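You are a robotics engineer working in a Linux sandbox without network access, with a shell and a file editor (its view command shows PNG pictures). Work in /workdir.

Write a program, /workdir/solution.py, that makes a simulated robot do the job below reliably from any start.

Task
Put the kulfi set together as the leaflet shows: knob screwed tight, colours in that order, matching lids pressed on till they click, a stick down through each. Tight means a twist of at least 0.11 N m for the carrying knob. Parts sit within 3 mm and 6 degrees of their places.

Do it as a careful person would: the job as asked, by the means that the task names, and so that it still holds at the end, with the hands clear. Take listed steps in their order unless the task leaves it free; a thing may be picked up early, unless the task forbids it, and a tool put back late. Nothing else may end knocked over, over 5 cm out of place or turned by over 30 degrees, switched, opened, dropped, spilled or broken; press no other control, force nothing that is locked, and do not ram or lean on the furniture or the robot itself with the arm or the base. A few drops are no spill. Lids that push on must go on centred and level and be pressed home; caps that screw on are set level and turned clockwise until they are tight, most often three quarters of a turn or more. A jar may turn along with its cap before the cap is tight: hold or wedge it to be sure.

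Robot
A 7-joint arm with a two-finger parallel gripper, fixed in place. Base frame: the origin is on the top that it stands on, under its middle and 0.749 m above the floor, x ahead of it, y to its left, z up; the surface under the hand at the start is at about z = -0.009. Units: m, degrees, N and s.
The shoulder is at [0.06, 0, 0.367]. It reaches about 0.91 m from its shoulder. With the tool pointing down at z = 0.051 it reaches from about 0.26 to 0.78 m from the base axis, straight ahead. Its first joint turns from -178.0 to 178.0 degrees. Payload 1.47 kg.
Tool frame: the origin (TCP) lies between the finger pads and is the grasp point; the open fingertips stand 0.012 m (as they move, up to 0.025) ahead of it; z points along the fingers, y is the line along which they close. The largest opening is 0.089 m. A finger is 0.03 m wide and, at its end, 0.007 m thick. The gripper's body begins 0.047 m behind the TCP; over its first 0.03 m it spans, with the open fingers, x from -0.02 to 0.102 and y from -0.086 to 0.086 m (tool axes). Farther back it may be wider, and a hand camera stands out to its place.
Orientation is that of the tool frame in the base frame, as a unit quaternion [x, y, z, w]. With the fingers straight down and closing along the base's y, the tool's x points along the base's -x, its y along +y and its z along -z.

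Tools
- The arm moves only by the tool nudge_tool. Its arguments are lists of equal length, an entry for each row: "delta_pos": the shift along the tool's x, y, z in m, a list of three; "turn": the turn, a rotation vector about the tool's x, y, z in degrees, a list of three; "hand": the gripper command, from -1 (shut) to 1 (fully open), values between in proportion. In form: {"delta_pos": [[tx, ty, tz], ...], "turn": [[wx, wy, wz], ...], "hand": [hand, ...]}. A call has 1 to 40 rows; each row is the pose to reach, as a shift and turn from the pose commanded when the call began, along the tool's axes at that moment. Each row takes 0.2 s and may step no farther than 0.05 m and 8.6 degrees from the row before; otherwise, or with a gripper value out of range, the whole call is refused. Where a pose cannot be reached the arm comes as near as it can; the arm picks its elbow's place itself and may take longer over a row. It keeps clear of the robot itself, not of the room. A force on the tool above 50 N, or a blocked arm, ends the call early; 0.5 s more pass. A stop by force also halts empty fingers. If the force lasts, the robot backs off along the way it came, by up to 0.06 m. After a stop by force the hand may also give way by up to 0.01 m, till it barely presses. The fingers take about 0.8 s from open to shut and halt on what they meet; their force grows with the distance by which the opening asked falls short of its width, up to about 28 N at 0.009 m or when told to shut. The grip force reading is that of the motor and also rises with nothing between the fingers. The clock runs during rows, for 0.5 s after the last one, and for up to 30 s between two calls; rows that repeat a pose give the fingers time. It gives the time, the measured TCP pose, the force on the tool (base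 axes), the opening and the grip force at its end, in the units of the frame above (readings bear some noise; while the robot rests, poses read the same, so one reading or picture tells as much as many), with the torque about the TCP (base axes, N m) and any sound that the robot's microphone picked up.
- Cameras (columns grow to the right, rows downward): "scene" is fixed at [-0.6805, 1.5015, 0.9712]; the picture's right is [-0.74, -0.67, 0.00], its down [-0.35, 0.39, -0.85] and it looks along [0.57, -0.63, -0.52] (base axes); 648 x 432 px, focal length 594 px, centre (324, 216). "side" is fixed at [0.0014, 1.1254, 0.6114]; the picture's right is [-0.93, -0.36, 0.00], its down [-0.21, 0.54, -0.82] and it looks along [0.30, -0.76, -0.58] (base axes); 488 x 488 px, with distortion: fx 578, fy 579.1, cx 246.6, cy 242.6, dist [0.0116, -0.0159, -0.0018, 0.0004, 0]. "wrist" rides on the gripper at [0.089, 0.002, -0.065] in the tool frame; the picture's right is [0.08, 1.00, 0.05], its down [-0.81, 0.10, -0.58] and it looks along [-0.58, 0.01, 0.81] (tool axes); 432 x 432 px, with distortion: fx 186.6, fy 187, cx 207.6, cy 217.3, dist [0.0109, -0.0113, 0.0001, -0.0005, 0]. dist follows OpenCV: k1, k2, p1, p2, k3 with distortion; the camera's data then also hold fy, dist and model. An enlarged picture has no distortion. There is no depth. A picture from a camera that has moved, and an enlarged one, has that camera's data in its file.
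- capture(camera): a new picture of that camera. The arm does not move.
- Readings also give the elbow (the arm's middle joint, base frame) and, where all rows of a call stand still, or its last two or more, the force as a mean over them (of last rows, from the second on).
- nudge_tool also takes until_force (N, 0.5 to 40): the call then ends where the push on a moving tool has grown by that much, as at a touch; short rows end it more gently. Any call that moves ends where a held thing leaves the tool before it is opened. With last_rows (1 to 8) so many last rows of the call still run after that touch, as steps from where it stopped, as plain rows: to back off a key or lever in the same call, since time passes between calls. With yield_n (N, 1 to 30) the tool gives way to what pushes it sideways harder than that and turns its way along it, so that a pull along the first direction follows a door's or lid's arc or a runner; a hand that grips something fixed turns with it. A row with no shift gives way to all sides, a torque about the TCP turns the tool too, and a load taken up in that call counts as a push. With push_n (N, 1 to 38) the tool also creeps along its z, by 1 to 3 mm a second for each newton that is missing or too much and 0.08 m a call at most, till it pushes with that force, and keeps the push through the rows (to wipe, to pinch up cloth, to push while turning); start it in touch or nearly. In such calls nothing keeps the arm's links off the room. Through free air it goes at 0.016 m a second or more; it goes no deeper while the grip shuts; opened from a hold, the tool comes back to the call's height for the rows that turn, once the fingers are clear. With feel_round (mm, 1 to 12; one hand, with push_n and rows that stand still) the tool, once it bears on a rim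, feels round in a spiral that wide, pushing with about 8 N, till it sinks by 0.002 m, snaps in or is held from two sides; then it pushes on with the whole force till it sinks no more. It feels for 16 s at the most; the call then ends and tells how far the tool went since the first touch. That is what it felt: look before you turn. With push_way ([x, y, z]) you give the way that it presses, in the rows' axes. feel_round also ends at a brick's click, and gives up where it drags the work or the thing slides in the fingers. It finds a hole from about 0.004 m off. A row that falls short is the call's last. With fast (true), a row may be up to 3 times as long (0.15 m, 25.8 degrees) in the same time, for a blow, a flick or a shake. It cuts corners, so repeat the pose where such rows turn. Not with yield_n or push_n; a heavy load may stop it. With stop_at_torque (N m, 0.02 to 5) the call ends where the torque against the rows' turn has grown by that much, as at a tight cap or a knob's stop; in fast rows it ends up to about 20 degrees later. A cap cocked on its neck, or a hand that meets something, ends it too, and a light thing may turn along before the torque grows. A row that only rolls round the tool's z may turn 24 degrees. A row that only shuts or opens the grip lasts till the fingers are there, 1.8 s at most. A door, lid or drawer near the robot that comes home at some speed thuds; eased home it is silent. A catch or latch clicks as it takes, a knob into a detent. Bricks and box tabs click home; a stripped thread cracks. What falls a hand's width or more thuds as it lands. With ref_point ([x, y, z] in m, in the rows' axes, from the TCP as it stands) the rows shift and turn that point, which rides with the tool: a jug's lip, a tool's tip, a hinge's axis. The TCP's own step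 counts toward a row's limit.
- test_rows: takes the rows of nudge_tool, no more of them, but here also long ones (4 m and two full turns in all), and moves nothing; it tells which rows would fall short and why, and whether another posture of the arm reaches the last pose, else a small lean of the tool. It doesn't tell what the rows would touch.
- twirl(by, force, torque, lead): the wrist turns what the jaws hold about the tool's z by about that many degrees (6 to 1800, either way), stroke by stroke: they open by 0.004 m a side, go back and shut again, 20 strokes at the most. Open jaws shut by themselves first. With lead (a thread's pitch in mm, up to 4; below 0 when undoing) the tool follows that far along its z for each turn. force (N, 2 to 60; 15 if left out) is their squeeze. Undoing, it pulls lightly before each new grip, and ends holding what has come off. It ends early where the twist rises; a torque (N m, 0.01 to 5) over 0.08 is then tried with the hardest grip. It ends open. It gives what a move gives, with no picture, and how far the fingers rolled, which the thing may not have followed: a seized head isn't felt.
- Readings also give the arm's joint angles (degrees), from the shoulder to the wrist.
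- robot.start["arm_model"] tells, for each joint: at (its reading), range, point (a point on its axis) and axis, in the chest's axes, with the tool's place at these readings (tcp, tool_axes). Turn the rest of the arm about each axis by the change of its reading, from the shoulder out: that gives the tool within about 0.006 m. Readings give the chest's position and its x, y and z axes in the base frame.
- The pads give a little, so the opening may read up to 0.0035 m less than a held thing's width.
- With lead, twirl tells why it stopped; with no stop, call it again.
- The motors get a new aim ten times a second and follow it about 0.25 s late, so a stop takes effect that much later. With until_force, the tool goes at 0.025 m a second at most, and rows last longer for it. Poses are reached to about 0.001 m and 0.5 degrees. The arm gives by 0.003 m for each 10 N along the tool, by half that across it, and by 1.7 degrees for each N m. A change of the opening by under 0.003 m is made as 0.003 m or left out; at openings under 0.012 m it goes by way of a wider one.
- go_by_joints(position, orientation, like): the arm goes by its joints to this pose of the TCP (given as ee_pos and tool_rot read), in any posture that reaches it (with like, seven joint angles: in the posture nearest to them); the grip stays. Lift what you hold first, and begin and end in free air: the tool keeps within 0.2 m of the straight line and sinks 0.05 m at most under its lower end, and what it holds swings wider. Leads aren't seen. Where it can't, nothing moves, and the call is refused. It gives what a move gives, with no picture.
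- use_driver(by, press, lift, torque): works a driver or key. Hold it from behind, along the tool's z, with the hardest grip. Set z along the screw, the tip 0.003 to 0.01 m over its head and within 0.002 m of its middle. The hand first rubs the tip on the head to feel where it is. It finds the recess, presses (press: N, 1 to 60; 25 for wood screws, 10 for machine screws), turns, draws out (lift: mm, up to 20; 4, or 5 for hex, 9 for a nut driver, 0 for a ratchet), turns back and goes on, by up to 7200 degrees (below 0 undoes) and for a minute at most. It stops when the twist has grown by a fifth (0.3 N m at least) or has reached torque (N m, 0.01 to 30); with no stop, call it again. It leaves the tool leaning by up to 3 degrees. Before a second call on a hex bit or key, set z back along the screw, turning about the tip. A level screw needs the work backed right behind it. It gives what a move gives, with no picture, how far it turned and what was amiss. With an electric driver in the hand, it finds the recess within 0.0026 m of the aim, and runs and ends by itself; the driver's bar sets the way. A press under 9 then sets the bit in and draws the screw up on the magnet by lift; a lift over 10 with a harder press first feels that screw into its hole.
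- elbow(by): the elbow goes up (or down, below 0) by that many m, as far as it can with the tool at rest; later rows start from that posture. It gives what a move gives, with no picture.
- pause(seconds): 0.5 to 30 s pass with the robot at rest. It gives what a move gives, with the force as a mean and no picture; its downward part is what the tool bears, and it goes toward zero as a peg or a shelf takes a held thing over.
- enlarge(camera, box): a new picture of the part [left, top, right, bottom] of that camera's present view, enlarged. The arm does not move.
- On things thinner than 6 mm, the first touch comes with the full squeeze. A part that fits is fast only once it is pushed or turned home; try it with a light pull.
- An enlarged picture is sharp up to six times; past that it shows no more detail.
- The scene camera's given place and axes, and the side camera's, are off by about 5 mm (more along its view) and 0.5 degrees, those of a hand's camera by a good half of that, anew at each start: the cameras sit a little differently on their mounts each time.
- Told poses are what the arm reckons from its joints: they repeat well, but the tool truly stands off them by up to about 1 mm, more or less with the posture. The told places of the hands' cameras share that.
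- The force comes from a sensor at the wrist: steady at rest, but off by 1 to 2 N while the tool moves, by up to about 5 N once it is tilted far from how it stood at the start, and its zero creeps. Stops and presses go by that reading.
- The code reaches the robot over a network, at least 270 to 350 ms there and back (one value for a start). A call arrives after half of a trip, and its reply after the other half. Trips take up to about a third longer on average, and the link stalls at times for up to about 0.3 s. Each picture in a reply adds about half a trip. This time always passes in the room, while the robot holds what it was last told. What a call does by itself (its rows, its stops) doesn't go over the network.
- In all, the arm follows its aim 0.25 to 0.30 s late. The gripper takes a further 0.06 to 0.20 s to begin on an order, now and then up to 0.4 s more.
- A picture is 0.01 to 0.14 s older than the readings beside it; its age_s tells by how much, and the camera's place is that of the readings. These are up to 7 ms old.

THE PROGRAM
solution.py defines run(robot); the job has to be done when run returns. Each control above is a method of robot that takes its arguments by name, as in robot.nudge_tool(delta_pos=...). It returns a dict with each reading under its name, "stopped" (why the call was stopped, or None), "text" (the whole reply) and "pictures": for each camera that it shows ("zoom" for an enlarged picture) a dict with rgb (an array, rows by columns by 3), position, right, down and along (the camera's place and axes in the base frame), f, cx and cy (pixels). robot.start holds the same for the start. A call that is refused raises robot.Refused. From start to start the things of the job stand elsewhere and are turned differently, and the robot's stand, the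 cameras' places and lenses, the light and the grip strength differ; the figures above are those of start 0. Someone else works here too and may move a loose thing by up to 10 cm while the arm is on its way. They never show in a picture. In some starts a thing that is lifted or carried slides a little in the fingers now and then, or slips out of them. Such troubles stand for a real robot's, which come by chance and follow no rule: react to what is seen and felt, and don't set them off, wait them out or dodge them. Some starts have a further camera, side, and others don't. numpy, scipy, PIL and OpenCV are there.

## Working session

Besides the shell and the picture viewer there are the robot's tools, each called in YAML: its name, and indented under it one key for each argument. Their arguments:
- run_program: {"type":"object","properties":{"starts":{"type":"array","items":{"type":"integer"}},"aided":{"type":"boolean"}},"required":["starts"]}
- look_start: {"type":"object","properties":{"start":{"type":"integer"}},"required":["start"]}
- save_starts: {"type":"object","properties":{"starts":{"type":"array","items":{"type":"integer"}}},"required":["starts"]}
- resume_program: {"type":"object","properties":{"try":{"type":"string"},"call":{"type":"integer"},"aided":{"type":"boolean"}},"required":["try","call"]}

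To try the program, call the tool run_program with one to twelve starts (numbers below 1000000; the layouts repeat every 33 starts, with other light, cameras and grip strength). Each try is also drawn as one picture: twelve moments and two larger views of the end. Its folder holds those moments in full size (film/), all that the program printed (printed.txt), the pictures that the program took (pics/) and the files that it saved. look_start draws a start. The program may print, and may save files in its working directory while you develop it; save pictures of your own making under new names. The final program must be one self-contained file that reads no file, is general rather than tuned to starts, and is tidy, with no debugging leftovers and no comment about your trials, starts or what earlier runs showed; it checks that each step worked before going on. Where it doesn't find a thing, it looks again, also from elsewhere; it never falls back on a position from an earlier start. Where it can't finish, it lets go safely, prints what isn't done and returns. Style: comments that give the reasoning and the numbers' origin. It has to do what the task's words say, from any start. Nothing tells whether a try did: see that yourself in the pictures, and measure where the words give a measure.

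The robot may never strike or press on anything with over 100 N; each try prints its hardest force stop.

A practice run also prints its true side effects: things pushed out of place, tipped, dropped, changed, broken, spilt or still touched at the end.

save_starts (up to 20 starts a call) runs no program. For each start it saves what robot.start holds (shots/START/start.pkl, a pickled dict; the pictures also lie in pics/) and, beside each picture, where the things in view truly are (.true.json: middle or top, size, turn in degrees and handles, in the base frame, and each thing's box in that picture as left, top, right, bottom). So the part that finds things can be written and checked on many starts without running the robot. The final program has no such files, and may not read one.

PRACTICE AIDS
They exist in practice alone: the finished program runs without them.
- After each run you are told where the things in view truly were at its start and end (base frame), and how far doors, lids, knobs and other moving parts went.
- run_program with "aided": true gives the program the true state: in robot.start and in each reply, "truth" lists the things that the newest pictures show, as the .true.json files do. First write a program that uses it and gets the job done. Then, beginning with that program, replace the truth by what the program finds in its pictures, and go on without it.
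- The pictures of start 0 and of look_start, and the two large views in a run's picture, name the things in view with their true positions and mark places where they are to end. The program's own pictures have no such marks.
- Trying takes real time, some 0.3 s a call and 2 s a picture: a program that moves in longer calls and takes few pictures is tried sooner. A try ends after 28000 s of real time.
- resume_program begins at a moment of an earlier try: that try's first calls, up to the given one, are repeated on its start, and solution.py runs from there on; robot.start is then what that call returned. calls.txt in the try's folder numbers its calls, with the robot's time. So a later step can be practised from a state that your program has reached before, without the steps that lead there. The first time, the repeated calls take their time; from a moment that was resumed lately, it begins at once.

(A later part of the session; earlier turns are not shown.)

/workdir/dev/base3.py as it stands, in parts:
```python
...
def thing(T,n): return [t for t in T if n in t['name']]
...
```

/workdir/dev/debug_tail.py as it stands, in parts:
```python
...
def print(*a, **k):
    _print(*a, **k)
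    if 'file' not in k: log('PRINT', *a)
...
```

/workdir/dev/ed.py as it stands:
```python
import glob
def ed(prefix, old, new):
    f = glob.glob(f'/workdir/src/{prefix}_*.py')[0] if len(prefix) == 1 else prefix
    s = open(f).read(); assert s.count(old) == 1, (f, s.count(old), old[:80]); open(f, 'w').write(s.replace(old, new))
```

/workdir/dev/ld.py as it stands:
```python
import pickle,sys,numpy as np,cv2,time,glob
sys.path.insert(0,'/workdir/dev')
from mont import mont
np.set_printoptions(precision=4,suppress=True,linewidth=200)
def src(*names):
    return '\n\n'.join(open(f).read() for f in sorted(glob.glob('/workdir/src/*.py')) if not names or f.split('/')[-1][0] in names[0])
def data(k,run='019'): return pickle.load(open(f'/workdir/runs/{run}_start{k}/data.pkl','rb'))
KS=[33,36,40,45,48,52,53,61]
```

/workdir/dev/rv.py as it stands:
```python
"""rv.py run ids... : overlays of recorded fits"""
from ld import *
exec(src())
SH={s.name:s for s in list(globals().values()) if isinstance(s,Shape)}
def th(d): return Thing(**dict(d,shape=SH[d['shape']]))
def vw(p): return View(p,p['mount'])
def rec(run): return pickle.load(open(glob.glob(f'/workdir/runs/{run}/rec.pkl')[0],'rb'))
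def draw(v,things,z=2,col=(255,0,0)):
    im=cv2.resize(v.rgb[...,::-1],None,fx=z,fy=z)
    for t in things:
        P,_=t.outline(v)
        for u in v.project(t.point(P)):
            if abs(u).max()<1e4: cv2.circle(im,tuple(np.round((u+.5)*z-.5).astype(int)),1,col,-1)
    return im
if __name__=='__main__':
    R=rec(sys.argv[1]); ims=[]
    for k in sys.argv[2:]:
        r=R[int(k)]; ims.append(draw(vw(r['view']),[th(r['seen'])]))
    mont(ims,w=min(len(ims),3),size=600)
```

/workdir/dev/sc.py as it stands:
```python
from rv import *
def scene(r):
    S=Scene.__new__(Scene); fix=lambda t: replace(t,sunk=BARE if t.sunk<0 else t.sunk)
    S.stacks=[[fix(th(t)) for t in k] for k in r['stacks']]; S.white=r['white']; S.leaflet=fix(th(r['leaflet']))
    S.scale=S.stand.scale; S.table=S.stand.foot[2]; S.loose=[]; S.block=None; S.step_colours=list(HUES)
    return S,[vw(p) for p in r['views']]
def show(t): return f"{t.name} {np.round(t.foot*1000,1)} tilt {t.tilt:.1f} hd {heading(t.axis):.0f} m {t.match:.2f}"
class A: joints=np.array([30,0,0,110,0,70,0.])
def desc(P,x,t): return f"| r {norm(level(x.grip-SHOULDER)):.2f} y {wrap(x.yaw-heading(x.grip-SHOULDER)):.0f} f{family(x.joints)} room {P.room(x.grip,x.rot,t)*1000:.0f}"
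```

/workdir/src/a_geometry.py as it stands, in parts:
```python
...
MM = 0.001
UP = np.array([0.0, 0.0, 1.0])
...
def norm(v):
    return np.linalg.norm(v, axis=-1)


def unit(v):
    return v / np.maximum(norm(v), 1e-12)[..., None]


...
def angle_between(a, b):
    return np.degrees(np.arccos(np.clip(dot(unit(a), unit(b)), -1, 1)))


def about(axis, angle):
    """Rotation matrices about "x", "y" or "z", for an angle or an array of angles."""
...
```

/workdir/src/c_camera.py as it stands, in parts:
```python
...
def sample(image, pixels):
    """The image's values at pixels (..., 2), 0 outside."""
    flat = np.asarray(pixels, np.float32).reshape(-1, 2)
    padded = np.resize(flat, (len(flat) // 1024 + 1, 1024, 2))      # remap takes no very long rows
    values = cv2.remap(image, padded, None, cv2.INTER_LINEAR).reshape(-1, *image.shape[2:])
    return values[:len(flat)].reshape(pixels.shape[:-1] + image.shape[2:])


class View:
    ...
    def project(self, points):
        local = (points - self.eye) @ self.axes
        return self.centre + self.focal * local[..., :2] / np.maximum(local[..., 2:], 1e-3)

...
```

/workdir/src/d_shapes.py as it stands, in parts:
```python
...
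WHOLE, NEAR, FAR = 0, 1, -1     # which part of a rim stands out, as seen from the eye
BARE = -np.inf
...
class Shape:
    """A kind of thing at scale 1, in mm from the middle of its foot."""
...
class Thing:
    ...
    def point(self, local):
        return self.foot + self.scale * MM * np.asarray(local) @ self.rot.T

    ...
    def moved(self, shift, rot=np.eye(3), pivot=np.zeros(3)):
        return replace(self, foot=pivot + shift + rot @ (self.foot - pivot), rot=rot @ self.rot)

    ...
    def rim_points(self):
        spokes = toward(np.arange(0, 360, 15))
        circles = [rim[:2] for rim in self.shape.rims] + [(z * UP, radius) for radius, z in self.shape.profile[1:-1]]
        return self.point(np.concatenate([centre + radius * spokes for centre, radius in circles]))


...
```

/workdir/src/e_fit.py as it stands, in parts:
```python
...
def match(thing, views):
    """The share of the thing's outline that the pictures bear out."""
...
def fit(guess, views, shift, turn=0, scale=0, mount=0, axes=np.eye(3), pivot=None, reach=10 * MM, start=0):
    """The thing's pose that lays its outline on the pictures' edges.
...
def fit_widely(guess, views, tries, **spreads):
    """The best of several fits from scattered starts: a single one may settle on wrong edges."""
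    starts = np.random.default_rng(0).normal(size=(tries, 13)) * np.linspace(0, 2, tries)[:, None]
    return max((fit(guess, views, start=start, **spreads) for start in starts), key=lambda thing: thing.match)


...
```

View /workdir/dev/m0.png

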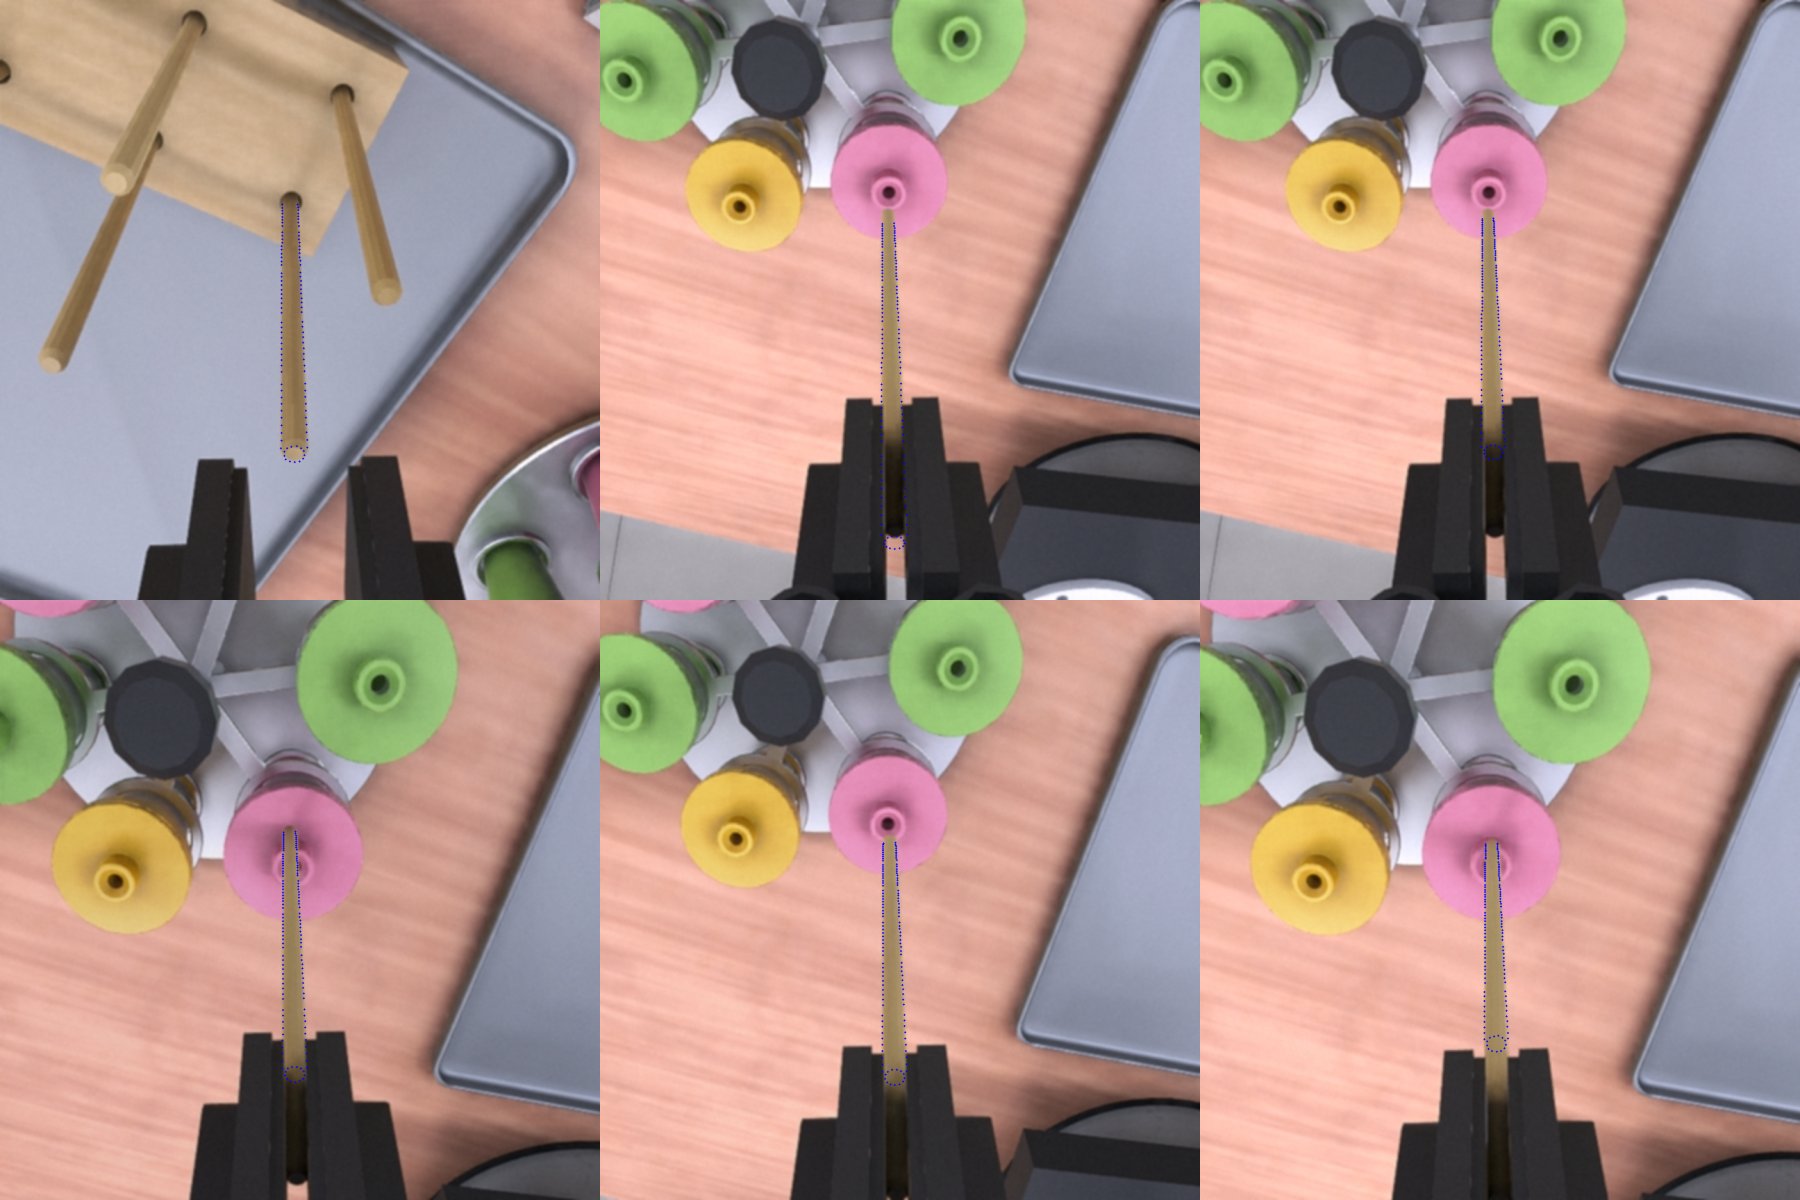

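```bash
cd /workdir/runs && for k in 102 132 140; do echo == $k; grep -v REFUSED 025_start$k/log.txt | grep -m1 -B12 "SETBACK" | cut -c1-190; done; echo; grep -v REFUSED 025_start102/log.txt | sed -n 21,50p | cut -c1-190
```

```text
== 102
[534 1044s] recheck stick [ 452.6 -497.5   -1.2] tilt 2.4 m 0.74
[536 1047s]   #81 measure_straddle stick [ 451.3 -499.6   -1.9] tilt 3.0 m 0.72 d(tool) [-0.9  0.3  0.8] turn [ 0.1 -0.6  0. ]
[538 1052s] close opening 4.7 of 4.7 held [  0.3   0.5 149.6] F [ 0.4 -0.1 -0. ] q [ -50.   44.   -1.   84.   -2.   52. -109.]
[538 1052s] approach> grip [ 257.9 -350.6  153.8] yaw 111 lean 0 q [ -58.  -14.   -3.  126.   -1.   68. -110.]
[543 1062s] approach at [ -54.  -13.   -6.  130.   -1.   63. -110.]
[544 1062s]   #82 measure_set_down green lid [ 258.3 -350.5   89. ] tilt 0.3 m 0.85 d(tool) [0.4 0.3 0.5] turn [0.2 0.1 0. ]
[547 1067s]   #83 measure_held stick [ 258.5 -350.1  127.6] tilt 1.0 m 0.62 d(tool) [-2.1 -0.4  4. ] turn [ 0.1  0.9 -0. ]
[547 1067s]   #84 measure_held stick [ 262.2 -345.9  123.9] tilt 6.7 m 0.64 d(tool) [-11.   -0.7   8.7] turn [-0.1  6.6  0. ]
[552 1077s]   #85 measure_held stick [ 255.6 -353.2   12.9] tilt 0.6 m 0.22 d(tool) [-1.3  0.   2.1] turn [ 0.2 -0.4 -0. ]
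[552 1077s]   #86 measure_held stick [ 260.5 -348.1   12.7] tilt 3.9 m 0.15 d(tool) [-5.5 -0.1  3.2] turn [-0.1  4.   0. ]
[553 1081s] lower False off [0. 0. 0.] foot-seat [  0.7  -0.2 115.7] F [ 0.2  0.1 -0.3] q [ -51.  -11.   -5.  138.   -9.   52. -100.]
[555 1084s]   #87 measure_set_down green lid [ 261.3 -352.4   90.3] tilt 0.4 m 0.09 d(tool) [ 0.7  3.8 -0.9] turn [ 0.2  0.4 -0. ]
[555 1084s] SETBACK Unseen the green lid is not where it should be
== 132
[500 944s]   #86 measure_held green lid [229.6 344.  117.8] tilt 0.3 m 0.67 d(tool) [ 0.5 -0.2 -0.1] turn [ 0.1  0.1 -0. ]
[503 951s] lower True off [0. 0. 0.] foot-seat [ 0.   0.4 -0.1] F [ 0.1 -0.2  0.3] q [  71.    6.   -6.  151.   -7.   19. -139.]
[503 951s] press> 
[508 959s] heard snap [0.2287, 0.344, 0.1283] 0.014
[509 960s] press None F [-0.1  0.2  4.5] max [-1.8 -3.8 12.9]
[512 964s]   #87 measure_inspect green lid [229.1 343.4  90.4] tilt 0.2 m 0.72 d(tool) [ 0.9 -0.2  0.6] turn [ 0.1  0.2 -0. ]
[512 964s] persist> ======== yellow lid r 0.368 real 1247
[514 968s] approach> grip [382.4  37.   36.1] yaw 143 lean 0 q [  15.  -22.   -9.  153.   -4.   50. -140.]
[517 974s] approach at [  18.    4.  -11.  159.    2.   18. -145.]
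[518 974s]   #88 recheck yellow lid [383.1  36.9  -4. ] tilt 0.0 m 0.84 d(tool) [-0.6  0.2  2.3] turn [0. 0. 0.]
[518 974s] recheck yellow lid [383.1  36.9  -4. ] tilt 0.0 m 0.84
[520 976s]   #89 measure_straddle yellow lid [387.5  34.9  -2.9] tilt 1.4 m 0.09 d(tool) [-4.7  0.7 -1.1] turn [ 1.2 -0.7  0. ]
[520 976s] SETBACK Unseen the yellow lid is not where it should be
== 140
[422 845s]   #70 measure_held green lid [253.8 258.6 129.8] tilt 0.3 m 0.75 d(tool) [-0.5  0.1  0.6] turn [ 0.  -0.2 -0. ]
[425 852s] lower True off [0. 0. 0.] foot-seat [0.5 0.3 0.7] F [0.1 0.2 0.2] q [ 79.  16. -27. 131.   9.  65.  -5.]
[425 852s] press> 
[431 861s] heard snap [0.2564, 0.2622, 0.1452] 0.0156
[432 862s] press None F [0.4 1.  2.5] max [-3.6 -3.3 23.6]
[435 866s]   #71 measure_inspect green lid [253.8 259.2 102. ] tilt 0.1 m 0.72 d(tool) [0.3 0.1 0.7] turn [ 0.  -0.1 -0. ]
[435 866s] persist> ======== pink lid r 0.301 real 1063
[437 870s] approach> grip [201.  -68.1  44.3] yaw 6 lean -20 q [  0. -40. -23. 160. -13.  79.  10.]
[440 876s] approach at [  3. -10. -30. 169. -10.  40.   4.]
[441 876s]   #72 recheck pink lid [200.4 -66.5   1.9] tilt 0.0 m 0.81 d(tool) [-0.8 -1.3 -0.1] turn [0. 0. 0.]
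[441 876s] recheck pink lid [200.4 -66.5   1.9] tilt 0.0 m 0.81
[443 878s]   #73 measure_straddle pink lid [199.5 -70.8   3.3] tilt 1.5 m 0.06 d(tool) [ 0.1  4.7 -1.6] turn [ 1.4 -0.1 -0.5]
[443 878s] SETBACK Unseen the pink lid is not where it should be

[63 87s] study black stand [ 259.4 -413.6   -8.5] tilt 0.0 m 0.79 s 0.977 mount [-0.4  1.2  4.8  3.2  0.6 -5.1] ['yellow', 'pink', 'green']
[63 87s] persist> ======== black knob r 0.459 real 143
[64 111s] approach> grip [ -79.8 -314.6   32.1] yaw 124 lean 0 q [-132.  -19.   18.  149.    8.   49. -130.]
[67 116s] approach at [-125.    6.   11.  155.   -4.   19. -122.]
[68 116s]   #1 recheck black knob [ -79.7 -314.5   -4.8] tilt 0.0 m 0.86 d(tool) [ 0.1 -0.1 -0.2] turn [0. 0. 0.]
[68 116s] recheck black knob [ -79.7 -314.5   -4.8] tilt 0.0 m 0.86
[70 119s]   #2 measure_straddle black knob [ -79.8 -314.4   -4.8] tilt 0.1 m 0.77 d(tool) [-0.1 -0.1 -0. ] turn [ 0.1 -0.1  0. ]
[72 124s] close opening 31.3 of 30.5 held [ 0.  -0.3 37. ] F [ 0.3 -0.2  0.5] q [-121.   24.    3.  152.  -16.    5. -112.]
[72 124s] approach> grip [ 259.4 -413.6  143.6] yaw 114 lean 0 q [-114.    6.   50.  126.   -6.   50. -110.]
[77 133s] approach at [-107.   10.   43.  128.   -9.   45. -108.]
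[78 133s]   #3 measure_set_down black stand [ 259.5 -413.5   -8.8] tilt 0.2 m 0.75 d(tool) [0.1 0.1 0.3] turn [ 0.1  0.1 -0. ]
[81 138s]   #4 measure_held black knob [ 260.  -414.1  132.1] tilt 0.4 m 0.65 d(tool) [-0.4  0.3  0. ] turn [-0.3  0.2 -0. ]
[81 138s]   #5 measure_held black knob [ 260.  -414.1  132.1] tilt 0.4 m 0.65 d(tool) [-0.4  0.3  0. ] turn [-0.3  0.2  0. ]
[84 145s] lower True off [0. 0. 0.] foot-seat [-0.8 -0.6  0.7] F [-1.8 -0.7 -1.3] q [-103.   21.   38.  130.  -22.   36.  -98.]
[88 151s] approach> grip [ 259.7 -413.8  143.3] yaw 94 lean 0 q [-112.    6.   49.  126.   -6.   50.  -90.]
[91 155s] approach at [-105.    9.   41.  128.   -8.   46.  -89.]
[92 155s]   #6 measure_screw black knob [ 259.2 -413.6  107.4] tilt 0.2 m 0.75 d(tool) [-0.3 -0.4 -1.2] turn [0.1 0.1 0. ]
[94 157s]   #7 measure_straddle black knob [ 259.3 -413.6  107.3] tilt 0.4 m 0.71 d(tool) [-0.1  0.  -1.1] turn [ 0.1  0.4 -0. ]
[96 162s] close opening 30.1 of 30.5 held [ 0.4  0.2 37. ] F [ 0.5 -0.5  0.2] q [-102.   20.   37.  130.  -21.   35.  -80.]
[100 178s] close opening 30.1 of 30.5 held [ 0.3  0.1 37.4] F [ 0.4 -0.3  0. ] q [-102.   20.   37.  130.  -22.   35.  -78.]
[104 194s] close opening 30.1 of 30.5 held [ 0.3  0.1 37. ] F [ 0.2 -0.9  0.2] q [-101.   20.   36.  130.  -21.   35.  -80.]
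[108 210s] close opening 30.1 of 30.5 held [ 0.5  0.1 37. ] F [-0.3 -0.  -0.1] q [-101.   20.   36.  130.  -21.   35.  -80.]
[112 225s] close opening 30.1 of 30.5 held [ 0.  -0.  37.5] F [ 0.3 -0.6  0.3] q [-102.   20.   37.  130.  -21.   35.  -79.]
[116 241s] close opening 30.1 of 30.5 held [ 0.4 -0.  37.3] F [ 0.1 -0.1 -0. ] q [-101.   20.   36.  130.  -21.   35.  -79.]
[120 256s] close opening 30.1 of 30.5 held [ 0.7  0.2 37.2] F [ 0.3  0.  -0.2] q [-100.   20.   36.  130.  -21.   35.  -79.]
[124 272s] close opening 30.1 of 30.5 held [-0.1  0.1 37.1] F [-0.2 -0.1 -0.1] q [-100.   20.   36.  130.  -21.   35.  -79.]
[128 287s] close opening 30.4 of 30.5 held [ 0.3  0.2 37.2] F [ 0.3 -0.8  0. ] q [-101.   20.   36.  130.  -22.   35.  -78.]
[132 303s] close opening 30.4 of 30.5 held [ 0.1  0.1 37.8] F [ 0.3 -0.6  0.3] q [-102.   21.   37.  130.  -22.   35.  -78.]
[136 320s] close opening 30.4 of 30.5 held [ 0.5  0.1 37.5] F [ 0.2 -0.6 -0.2] q [-101.   21.   36.  130.  -22.   34.  -78.]
[140 336s] close opening 30.4 of 30.5 held [ 0.6  0.1 37.4] F [ 0.3 -0.5  0. ] q [-102.   21.   36.  130.  -22.   34.  -78.]
```

```bash
cd /workdir/dev && python3 rv.py 025_start102 82 83 85 87 89 91; cd ../runs; grep -l "lower False.* 1[345]\.[0-9]\]" 025*/log.txt; grep -v REFUSED 025_start102/log.txt | grep -A14 "#87" | cut -c1-190;  grep -v REFUSED 025_start151/log.txt | sed -n 19,70p | grep -v "^      [a-z]" | cut -c1-190
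```

```text
025_start107/log.txt
025_start132/log.txt
025_start140/log.txt
025_start151/log.txt
[555 1084s]   #87 measure_set_down green lid [ 261.3 -352.4   90.3] tilt 0.4 m 0.09 d(tool) [ 0.7  3.8 -0.9] turn [ 0.2  0.4 -0. ]
[555 1084s] SETBACK Unseen the green lid is not where it should be
[588 1123s] follow_stand black stand [ 259.2 -412.9   -8.5] tilt 0.0 m 0.79 yaw 152.7
[606 1156s] follow_stand black stand [ 259.3 -413.2   -8.5] tilt 0.0 m 0.79 yaw 152.6
[606 1156s] take_stock #88
      stick [ 497.5 -505.6   -1.2] tilt 2.4 m 0.73
      stick [ 490.9 -537.4   -1.2] tilt 2.1 m 0.76
      stick [ 541.  -514.3   -1.1] tilt 2.0 m 0.74
      stick [ 533.9 -546.6   -1.1] tilt 2.1 m 0.78
      stick [ 447.2 -527.9   -1. ] tilt 1.9 m 0.77
[606 1156s] look_round [2, 3, 3, 3, 3, 3, 3]
      * stick [ 497.5 -505.6   -1.2] tilt 2.4 m 0.73
      * stick [ 490.9 -537.4   -1.2] tilt 2.1 m 0.76
      * stick [ 541.  -514.3   -1.1] tilt 2.0 m 0.74
      * stick [ 533.9 -546.6   -1.1] tilt 2.1 m 0.78
[64 87s] study black stand [285.5 167.4   0.5] tilt 0.0 m 0.77 s 0.963 mount [ 4.  -1.5  5.5  0.1 -4.   1.1] ['green', 'yellow', 'pink']
[64 87s] persist> ======== black knob r 0.281 real 141
[64 87s] SETBACK Unseen no black knob is in sight
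[96 145s] follow_stand black stand [283.8 167.8   0.5] tilt 0.0 m 0.77 yaw -100.3
[111 173s] follow_stand black stand [285.4 167.4   0.5] tilt 0.0 m 0.77 yaw -100.5
[111 173s] take_stock #1
[111 173s] look_round [1, 1, 1, 1, 1, 1, 1]
      * black knob [151.2 -96.    6.5] tilt 1.2 m 0.48
[112 206s] approach> grip [156.8 -96.8  41.7] yaw 35 lean -30 q [  2. -35. -28. 158. -19.  84.   0.]
[115 213s] approach at [  6.  -4. -36. 166. -16.  47.  -4.]
[116 213s]   #2 recheck black knob [149.1 -98.4   4. ] tilt 0.7 m 0.57 d(tool) [0.4 2.5 2.6] turn [-0.4 -1.3  0.3]
[116 213s] recheck black knob [149.1 -98.4   4. ] tilt 0.7 m 0.57
[118 215s]   #3 measure_straddle black knob [149.  -98.2   3.8] tilt 0.6 m 0.58 d(tool) [-0.  -0.2  0.2] turn [ 0.1  0.  -0.1]
[120 220s] close opening 30.2 of 30.0 held [12.2 -0.1 34.3] F [ 0.5 -0.5  0.3] q [  4.  17. -30. 169.  -1.  25. -16.]
[120 220s] approach> grip [290.3 163.3 148.9] yaw -75 lean -30 q [ 79. -37. -61. 151.  -5.  61.  70.]
[125 230s] approach at [ 79. -30. -62. 153.   0.  56.  63.]
[126 230s]   #4 measure_set_down black stand [285.8 166.    0.8] tilt 0.5 m 0.75 d(tool) [ 0.9  0.8 -0.8] turn [-0.4  0.3  0.1]
[129 234s]   #5 measure_held black knob [285.8 166.6 140.2] tilt 0.1 m 0.68 d(tool) [ 0.   0.  -0.3] turn [-0.   0.1  0. ]
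[129 234s]   #6 measure_held black knob [285.8 166.6 140.2] tilt 0.1 m 0.68 d(tool) [ 0.   0.  -0.3] turn [ 0.   0.1 -0. ]
[133 241s]   #7 measure_held black knob [285.4 167.6 117.9] tilt 0.0 m 0.68 d(tool) [0.1 0.1 0.3] turn [ 0. -0. -0.]
[133 241s]   #8 measure_held black knob [285.4 167.6 117.9] tilt 0.0 m 0.68 d(tool) [0.1 0.1 0.3] turn [ 0. -0. -0.]
[134 243s] lower False off [0. 0. 0.] foot-seat [-0.2  0.6 13.7] F [ 0.2 -0.1 -0.5] q [ 94. -21. -78. 155.   6.  46.  54.]
[136 245s]   #9 measure_set_down black stand [285.7 165.9   0.7] tilt 0.5 m 0.76 d(tool) [ 0.9  0.9 -0.7] turn [-0.4  0.2  0.1]
[139 250s]   #10 measure_held black knob [285.8 166.8 140.5] tilt 0.1 m 0.67 d(tool) [ 0.  -0.  -0.1] turn [-0.1  0.   0.1]
[139 250s]   #11 measure_held black knob [285.8 166.8 140.5] tilt 0.2 m 0.67 d(tool) [-0. -0. -0.] turn [-0.1  0.   0.1]
[143 256s]   #12 measure_held black knob [285.3 167.5 118.4] tilt 0.1 m 0.66 d(tool) [-0.6  0.1  0.2] turn [ 0.  -0.1 -0. ]
[143 256s]   #13 measure_held black knob [285.3 167.5 118.4] tilt 0.1 m 0.67 d(tool) [-0.6  0.1  0.2] turn [ 0.  -0.1 -0. ]
[144 258s] lower False off [0. 0. 0.] foot-seat [-0.6  0.7 13.9] F [-0.3  0.5 -0.2] q [ 93. -20. -77. 155.   8.  46.  52.]
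[148 263s]   #14 measure_held black knob [287.4 166.1 119.8] tilt 0.2 m 0.68 d(tool) [ 0.5 -0.1 -0.4] turn [-0.1 -0.1  0. ]
[148 263s]   #15 measure_held black knob [287.4 166.1 119.8] tilt 0.2 m 0.68 d(tool) [ 0.5 -0.1 -0.4] turn [-0.1 -0.1  0. ]
[149 265s] lower False off [ 0.7 -0.6  0. ] foot-seat [ 1.1 -0.5 14.1] F [ 0.2 -0.   0. ] q [ 93. -19. -77. 155.   9.  46.  52.]
[152 270s] lower True off [-0.7  0.6  0. ] foot-seat [-0.9  1.5  1.1] F [-0.4  0.7  0.4] q [100. -17. -83. 155.  13.  44.  49.]
[156 277s] approach> grip [285.9 166.9 150.9] yaw 94 lean 0 q [ 43. -33.  -6. 160.  -4.  52. -90.]
[159 283s] approach at [ 43. -30.  -7. 162.  -5.  48. -90.]
[160 283s]   #16 measure_screw black knob [285.5 167.6 114.7] tilt 0.2 m 0.70 d(tool) [ 0.8  0.3 -0.7] turn [ 0.2  0.1 -0. ]
[162 285s]   #17 measure_straddle black knob [285.6 167.8 114.9] tilt 0.3 m 0.70 d(tool) [ 0.1  0.2 -0.9] turn [ 0.3  0.  -0. ]
```

View /workdir/dev/m0.png

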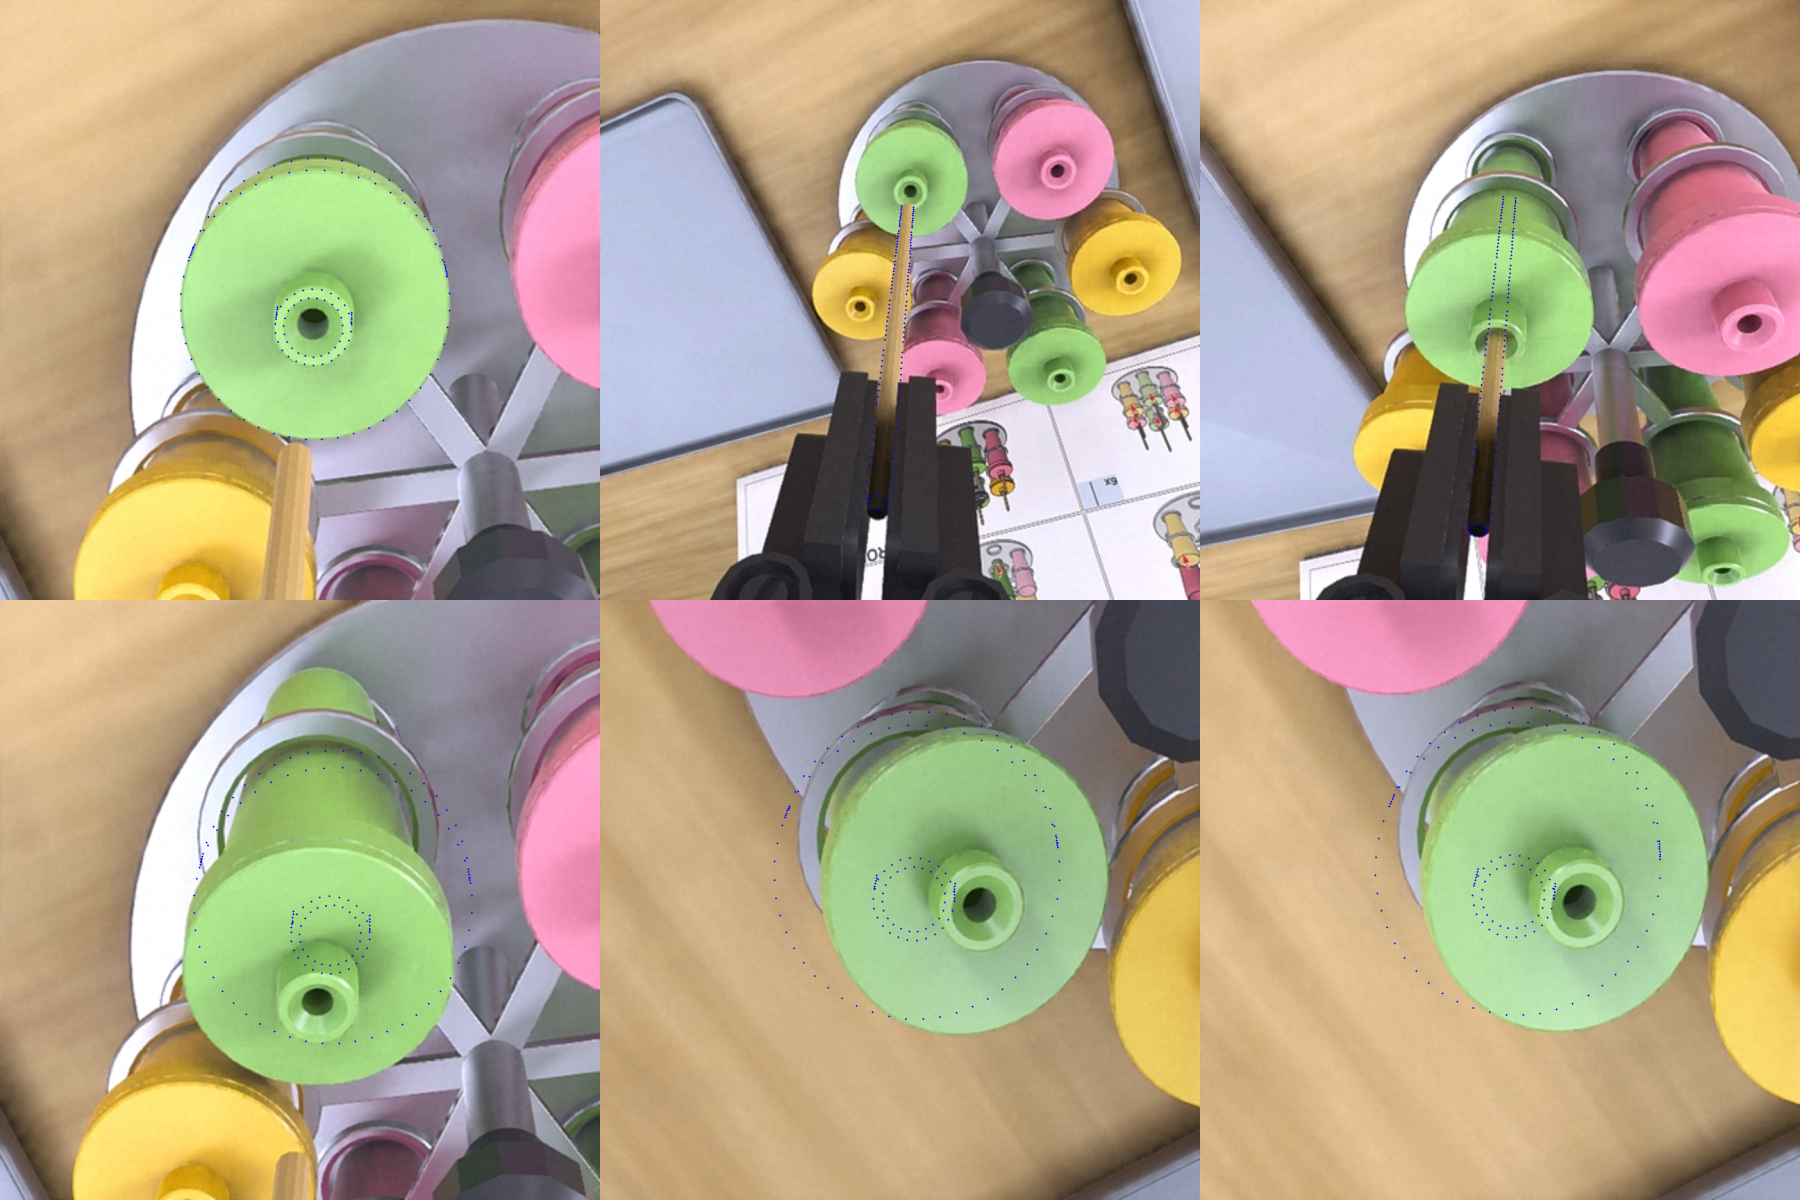

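```bash
cd /workdir/dev && cat > s1.py <<'EOF'
from sc import *
D=[]
for f in sorted(glob.glob('/workdir/runs/025*/rec.pkl')+glob.glob('/workdir/runs/023*/rec.pkl')):
    run=f.split('/')[-2]; R=rec(run); first=None; last=None
    for k,r in enumerate(R):
        if r['who']=='measure_straddle': first=None
        if r['who']=='measure_held' and r['seen']['shape']=='stick':
            if last is not None and np.array_equal(last,r['view']['rgb']): continue
            last=r['view']['rgb']; n=0 if first is None or run<'024' else n+1
            if n==0: first=th(r['guess']).moved(-r['pos'],r['rot'].T,r['pos'])
            if n<3: D.append(dict(run=run,k=k,n=n,view=r['view'],pos=r['pos'],rot=r['rot'],guess=dict(vars(first.moved(r['pos'],r['rot'])),shape='stick',sunk=BARE)))
pickle.dump(D,open('held.pkl','wb')); print(len(D),sum(d['n']==0 for d in D))
rows=[]
for d in [d for d in D if d['n']==0]:
    v=vw(d['view']); s=th(d['guess']); parts=[]
    for z in (0,151):
        c=v.project(s.point(z*UP)); t=unit(v.project(s.point((z+1)*UP))-c); n=t[::-1]*[1,-1]
        px=c+np.arange(-40,40,.5)[:,None,None]*t+np.arange(-12,12,.5)[:,None]*n
        im=sample(v.rgb,px).copy(); im[80,:5]=(255,0,0); parts.append(im)
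    rows.append(np.vstack(parts))
while len(rows)%38: rows.append(0*rows[0])
cv2.imwrite('m0.png',np.vstack([np.hstack(rows[i:i+38]) for i in range(0,len(rows),38)])[...,::-1])
print([(d['run'][-3:],d['k']) for d in D if d['n']==0])
EOF
python3 s1.py
```

```text
107 76
[('107', 57), ('107', 60), ('107', 63), ('107', 66), ('107', 69), ('107', 72), ('111', 54), ('111', 57), ('111', 60), ('111', 63), ('111', 66), ('111', 69), ('114', 54), ('114', 57), ('114', 60), ('114', 63), ('114', 66), ('114', 69), ('118', 56), ('118', 59), ('118', 61), ('118', 64), ('118', 67), ('118', 69), ('118', 72), ('118', 75), ('119', 54), ('119', 57), ('119', 60), ('119', 63), ('119', 66), ('119', 69), ('124', 54), ('124', 57), ('124', 60), ('124', 63), ('124', 66), ('124', 69), ('100', 83), ('100', 91), ('100', 96), ('100', 101), ('100', 156), ('100', 161), ('102', 83), ('107', 88), ('107', 93), ('107', 98), ('107', 129), ('107', 134), ('107', 247), ('132', 101), ('132', 106), ('132', 116), ('132', 121), ('132', 184), ('132', 192), ('135', 83), ('135', 163), ('135', 188), ('135', 193), ('135', 267), ('135', 272), ('140', 101), ('140', 106), ('140', 111), ('140', 125), ('140', 130), ('140', 135), ('144', 83), ('151', 93), ('151', 98), ('151', 103), ('151', 114), ('151', 122), ('151', 130)]
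```

View /workdir/dev/m0.png

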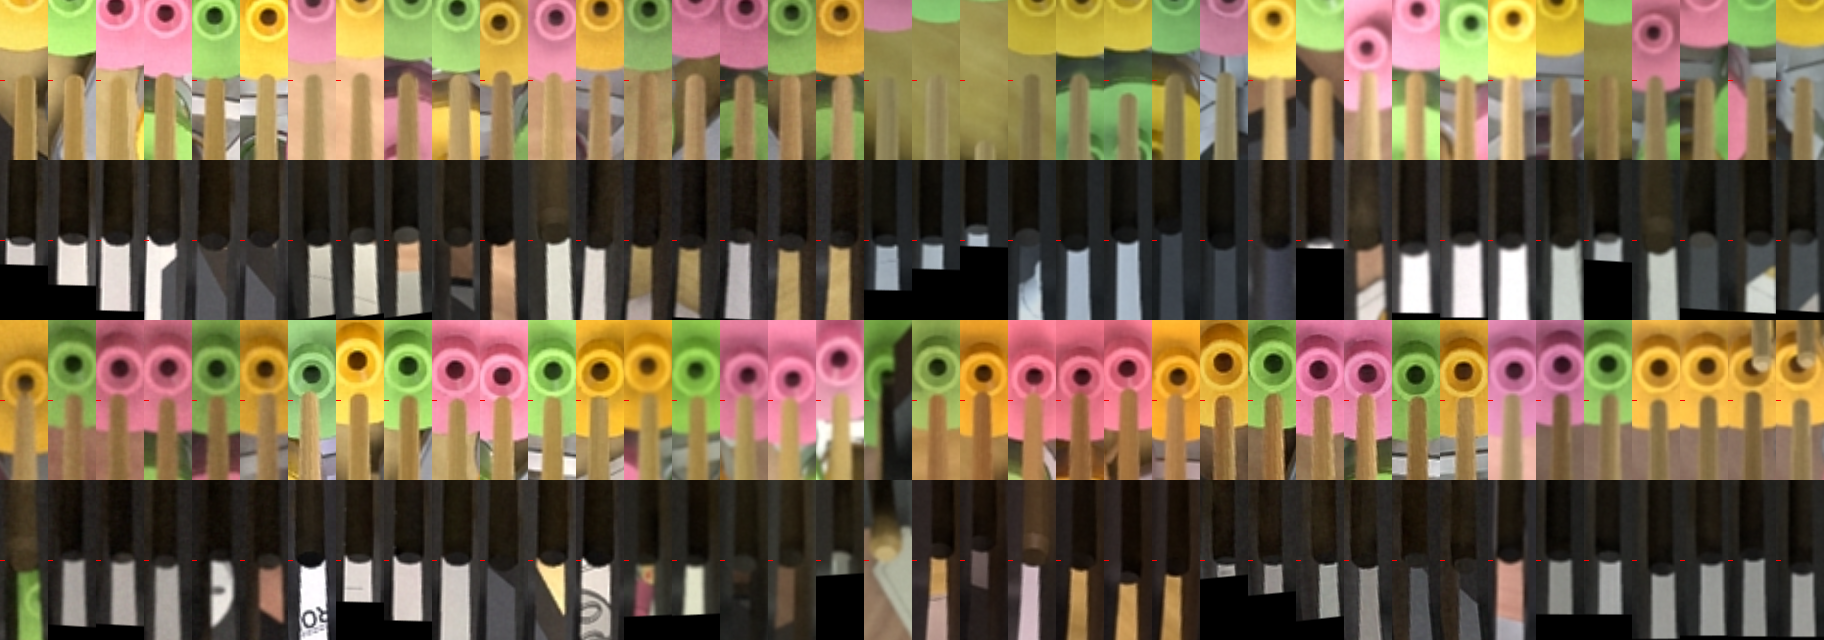

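```bash
cd /workdir/dev && python3 - <<'EOF'
from ed import ed
ed('d','''STICK = Shape("stick", [(150.5 * UP, 1.9, WHOLE), (0.5 * UP, 1.9, WHOLE)], [(2.4, z) for z in np.linspace(0, 151, 7)],''',
'''STICK = Shape("stick", [(151 * UP, 1.9, WHOLE), (0 * UP, 1.9, WHOLE)], [(2.4, z) for z in np.linspace(1.5, 149.5, 7)],''')
ed('e','''

# ----------------------------------------------------------------------- searching the pictures
''','''

def fit_held(guess, view, rot):
    """A part as it sits in the fingers: it can slide and turn between the flat pads."""
    fits = [fit_widely(guess, [view], 6, shift=(slide, 0.5 * MM, slide), turn=(0.5, turn, 0.5), axes=rot,
                       pivot=guess.waist, reach=4 * MM) for slide, turn in ((2 * MM, 3), (4 * MM, 6))]
    return max(fits, key=lambda thing: thing.match)


def fit_held_stick(guess, view, rot):
    """A stick slides and turns in the plane in which the camera lies, so only its ends tell by how much."""
    def posed(slide, turn):
        return stick.moved(-MM * slide * stick.axis).moved(0, rot @ about("y", turn) @ rot.T, stick.waist)

    def ends(thing):
        along = (view.project(thing.rim_points()) - start) @ way
        return np.array([along.max(), -along.min()])

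    def first_edge(sign, contrast):
        profile = sample(view.smooth, start + sign * np.arange(0, 400, 0.25)[:, None] * way)
        slope = norm(profile[4:] - profile[:-4])
        first = np.argmax(slope > contrast)
        return (first + 2 + slope[first:first + 32].argmax()) / 4

    stick = fit(guess, [view], (0, 0.5 * MM, 0), (0.5, 0, 0), axes=rot, pivot=guess.waist, reach=2 * MM)
    start = view.project(stick.point(100 * UP))
    way = unit(view.project(stick.foot) - start)
    # The foot shows to a pixel.  The top lies in the fingers' shade and shows to about five.
    seen = np.array([first_edge(1, 7), first_edge(-1, 15)])
    change = least_squares(lambda x: np.append((ends(posed(*x)) - seen) / (1, 5), x / (4, 1.5)), [0, 0]).x
    stick = posed(*change)
    return replace(stick, match=match(stick, [view]))


# ----------------------------------------------------------------------- searching the pictures
''')
EOF
cat > s2.py <<'EOF'
from sc import *
np.set_printoptions(precision=1)
D=pickle.load(open('held.pkl','rb'))
for slide,turn in ((0,0),(6,0),(12,0),(0,3),(0,-3),(5,5),(5,-8)):
    E=[]
    for d in D:
        if d['n'] or (d['run'],d['k']) in (('023_start118',61),('023_start118',69)): continue
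        v=vw(d['view']); s=th(d['guess']); rot=d['rot']
        if angle_between(s.axis,-rot[:,2])>35: continue
        g=s.moved(0,rot@about('y',-turn)@rot.T,s.waist); g=g.moved(slide*MM*g.axis)
        r=fit_held_stick(g,v,rot); e=(r.foot-s.foot)*1000
        E.append([e@np.cross(s.axis,rot[:,1]),e@rot[:,1],e@s.axis,angle_between(r.axis,s.axis),r.match])
        if (abs(E[-1][0])>2 or E[-1][3]>1.5) and slide==turn==0: print('   ',d['run'],d['k'],np.array(E[-1]))
    E=np.array(E); print(slide,turn,len(E),'median',np.median(E,0),'p5',np.percentile(E,5,0),'p95',np.percentile(E,95,0),'bad',(abs(E[:,0])>2.5).sum())
EOF
python3 s2.py;  grep -v REFUSED ../runs/025_start132/log.txt | grep -B7 "SETBACK Slipped" | cut -c1-250 | head -60
```

```text
    023_start111 60 [ 2.1  0.1 -3.2  1.   0.6]
    023_start118 56 [10.6 -0.6 -0.7  4.7  0.5]
    023_start118 59 [12.9 -0.4 -0.6  5.7  0.5]
    023_start124 57 [12.9  0.2 -1.   5.7  0.5]
    023_start124 66 [ 2.1  1.2 -0.6  1.   0.6]
    025_start102 83 [ 2.6 -0.8 -0.8  1.2  0.6]
    025_start107 129 [ 2.9 -0.5  0.8  1.2  0.6]
    025_start132 116 [ 6.7  0.4 11.9  3.2  0.5]
    025_start132 121 [ 6.4 -1.  15.9  3.2  0.4]
    025_start135 163 [ 2.4 -0.9 -2.7  1.2  0.5]
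    025_start135 193 [ 2.2  0.1 -0.5  1.   0.6]
    025_start135 267 [5.3 0.2 1.3 2.4 0.6]
    025_start135 272 [ 2.7 -0.2  0.3  1.2  0.6]
    025_start140 101 [-65.6  -0.2  26.7  29.5   0.2]
    025_start140 111 [ -9.6   0.4 -20.5   3.4   0.7]
    025_start140 125 [ 3.1 -0.9 -0.5  1.3  0.6]
    025_start140 130 [ 2.5  0.  -0.4  1.   0.5]
    025_start151 98 [ 2.5  0.5 -0.8  1.1  0.6]
    025_start151 114 [ 2.1  1.1 -0.6  1.   0.5]
0 0 73 median [ 0.   0.1 -0.5  0.5  0.6] p5 [-1.4 -0.9 -2.9  0.1  0.5] p95 [6.5 1.  1.  3.9 0.7] bad 13
6 0 73 median [0.3 0.1 0.2 0.5 0.6] p5 [-1.2 -0.9 -2.3  0.1  0.5] p95 [6.7 1.1 5.  5.  0.7] bad 15
12 0 73 median [0.5 0.1 0.8 0.6 0.6] p5 [-0.8 -0.8 -1.3  0.1  0.5] p95 [6.4 1.2 2.4 3.7 0.7] bad 17
0 3 73 median [-0.2  0.1 -0.9  0.5  0.6] p5 [-1.7 -0.9 -3.4  0.2  0.5] p95 [5.5 0.9 0.5 3.9 0.8] bad 9
0 -3 73 median [ 0.3  0.2 -0.1  0.7  0.6] p5 [-4.  -1.2 -2.9  0.1  0.5] p95 [6.3 1.3 2.5 5.3 0.7] bad 19
5 5 73 median [ 0.2 -0.  -0.2  0.5  0.6] p5 [-1.3 -1.1 -2.2  0.2  0.4] p95 [6.5 0.8 2.3 3.  0.7] bad 13
5 -8 73 median [0.9 0.3 0.5 1.1 0.5] p5 [-0.5 -2.  -2.1  0.4  0.4] p95 [6.7 1.9 2.3 4.4 0.7] bad 22
[600 1120s] approach> grip [365.5 607.  149.9] yaw -53 lean 5 q [ 72.  39. -15.  57.   8.  82.  50.]
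[603 1126s] approach at [ 71.  47. -11.  67.   7.  64.  51.]
[604 1126s] recheck stick [361.  607.8  -0.8] tilt 1.9 m 0.70
[606 1128s]   #97 measure_straddle stick [357.2 606.7  -1.6] tilt 3.2 m 0.81 d(tool) [-0.6  0.5  0.9] turn [ 0.  -1.3  0. ]
[608 1133s] close opening 4.7 of 4.8 held [-12.1   0.8 150.8] F [-0.4 -1.1 -0.1] q [ 71.  52. -10.  70.   7.  56.  51.]
[608 1133s] approach> grip [274.3 297.2 156. ] yaw 16 lean 5 q [ 46. -25.   6. 137.   5.  64. -20.]
[609 1135s] TEXT nudge_tool [0.3644, 0.6074, 0.2121] 0.0 [-0.8, -1.0, -0.7] stopped in row 6: the held thing left the tool; the commanded pose is now the measured one
[609 1135s] SETBACK Slipped it slipped out of the fingers
--
[1031 1950s]   #175 measure_held stick [240.4 406.1  67. ] tilt 0.7 m 0.57 d(tool) [ 1.9 -0.2 -0.1] turn [0.1 0.6 0. ]
[1031 1950s]   #176 measure_held stick [241.6 407.2  62.8] tilt 0.9 m 0.59 d(tool) [ 3.3 -0.3  4.6] turn [-0.  -0.9 -0. ]
[1032 1952s] lower False off [-3.7  4.4  0. ] foot-seat [ -4.    1.7 113.9] F [-0.1 -0.2 -0.6] q [   6.   14.   62.  108.   -7.   76. -148.]
[1032 1952s] SETBACK Unseen the stick does not go into its seat
[1063 1986s] follow_stand black stand [290.5 360.3  -8.4] tilt 0.0 m 0.75 yaw -103.9
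[1064 1992s] heard thud [0.4787, 0.0038, 0.4309] 0.0
[1064 1992s] TEXT go_by_joints [0.4787, 0.0038, 0.4309] 0.0 [-0.9, 1.4, -1.6] heard: thud | stopped: the held thing left the tool; the commanded pose is now the measured one
[1064 1992s] SETBACK Slipped it slipped out of the fingers
--
[1108 2086s] approach> grip [357.7 692.2 149.8] yaw 3 lean 15 q [56. 26. 13. 82. -6. 58.  0.]
[1111 2093s] approach at [ 60.  55.  13.  58. -12.  53.   1.]
[1112 2093s] recheck stick [358.8 697.1  -1. ] tilt 0.3 m 0.49
[1114 2096s]   #178 measure_straddle stick [358.7 698.3  -0.3] tilt 0.6 m 0.63 d(tool) [-0.9  0.3 -1. ] turn [0.3 0.8 0.1]
[1116 2101s] close opening 4.7 of 4.8 held [-34.6  -0.1 146.9] F [-0.6 -0.8 -1.1] q [ 60.  61.  12.  59. -13.  46.   2.]
[1116 2101s] approach> grip [245.3 400.  155.5] yaw 15 lean 15 q [ 63. -17.   1. 134.   6.  49. -20.]
[1117 2103s] TEXT nudge_tool [0.3572, 0.6932, 0.2198] 0.0 [-0.7, -1.1, -1.3] stopped in row 8: the held thing left the tool; the commanded pose is now the measured one
[1117 2103s] SETBACK Slipped it slipped out of the fingers
--
[1163 2198s] approach> grip [361.  690.8 149.5] yaw -16 lean 15 q [63. 25.  5. 82. -5. 58. 20.]
[1166 2206s] approach at [64. 55.  6. 57. -8. 54. 21.]
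[1167 2206s] recheck stick [357.9 696.3  -0.8] tilt 2.8 m 0.67
[1169 2209s]   #180 measure_straddle stick [359.  697.9  -1. ] tilt 2.4 m 0.80 d(tool) [0.1 0.2 0.1] turn [0.2 0.7 0. ]
[1171 2214s] close opening 4.7 of 4.8 held [-34.3  -0.1 146.9] F [-0.6 -1.  -0.8] q [64. 64.  6. 52. -9. 52. 21.]
[1171 2214s] approach> grip [245.3 400.  155.5] yaw 15 lean 15 q [ 62. -17.   1. 133.   6.  49. -20.]
[1172 2216s] TEXT nudge_tool [0.3615, 0.6945, 0.2192] 0.0 [-0.2, -1.2, -0.8] stopped in row 8: the held thing left the tool; the commanded pose is now the measured one
[1172 2216s] SETBACK Slipped it slipped out of the fingers
--
[1248 2376s] approach at [ -1.  20.   2. 143.  34.   7. 124.]
[1249 2376s]   #187 recheck stick [627.3  41.4  -6.4] tilt 89.8 m 0.87 d(tool) [-3.4 -0.3 -1.1] turn [0. 2. 0.]
[1249 2376s] recheck stick [627.3  41.4  -6.4] tilt 89.8 m 0.87
[1251 2378s]   #188 measure_straddle stick [627.4  41.8  -7.2] tilt 89.6 m 0.86 d(tool) [-0.2  0.2  0.4] turn [-0.   0.2 -0.1]
[1253 2390s] close opening 4.5 of 4.8 held [-124.2    0.3   46.5] F [-0.6 -1.1  0.3] q [ -2.  35.   5. 135.  35.   2. 123.]
[1253 2390s] approach> grip [343.7 394.1 141. ] yaw -114 lean 80 q [106.  54. -46.  76. -30. 110. 120.]
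[1254 2391s] TEXT nudge_tool [0.5074, -0.0111, 0.0214] 0.0 [-1.4, -2.0, 5.3] stops so far: 1, the hardest at 79 N | stopped in row 2: the force on the tool passed its limit at 79 N (the readings are from after the stop); the commanded pose is now the
[1254 2391s] SETBACK Slipped it slipped out of the fingers
```

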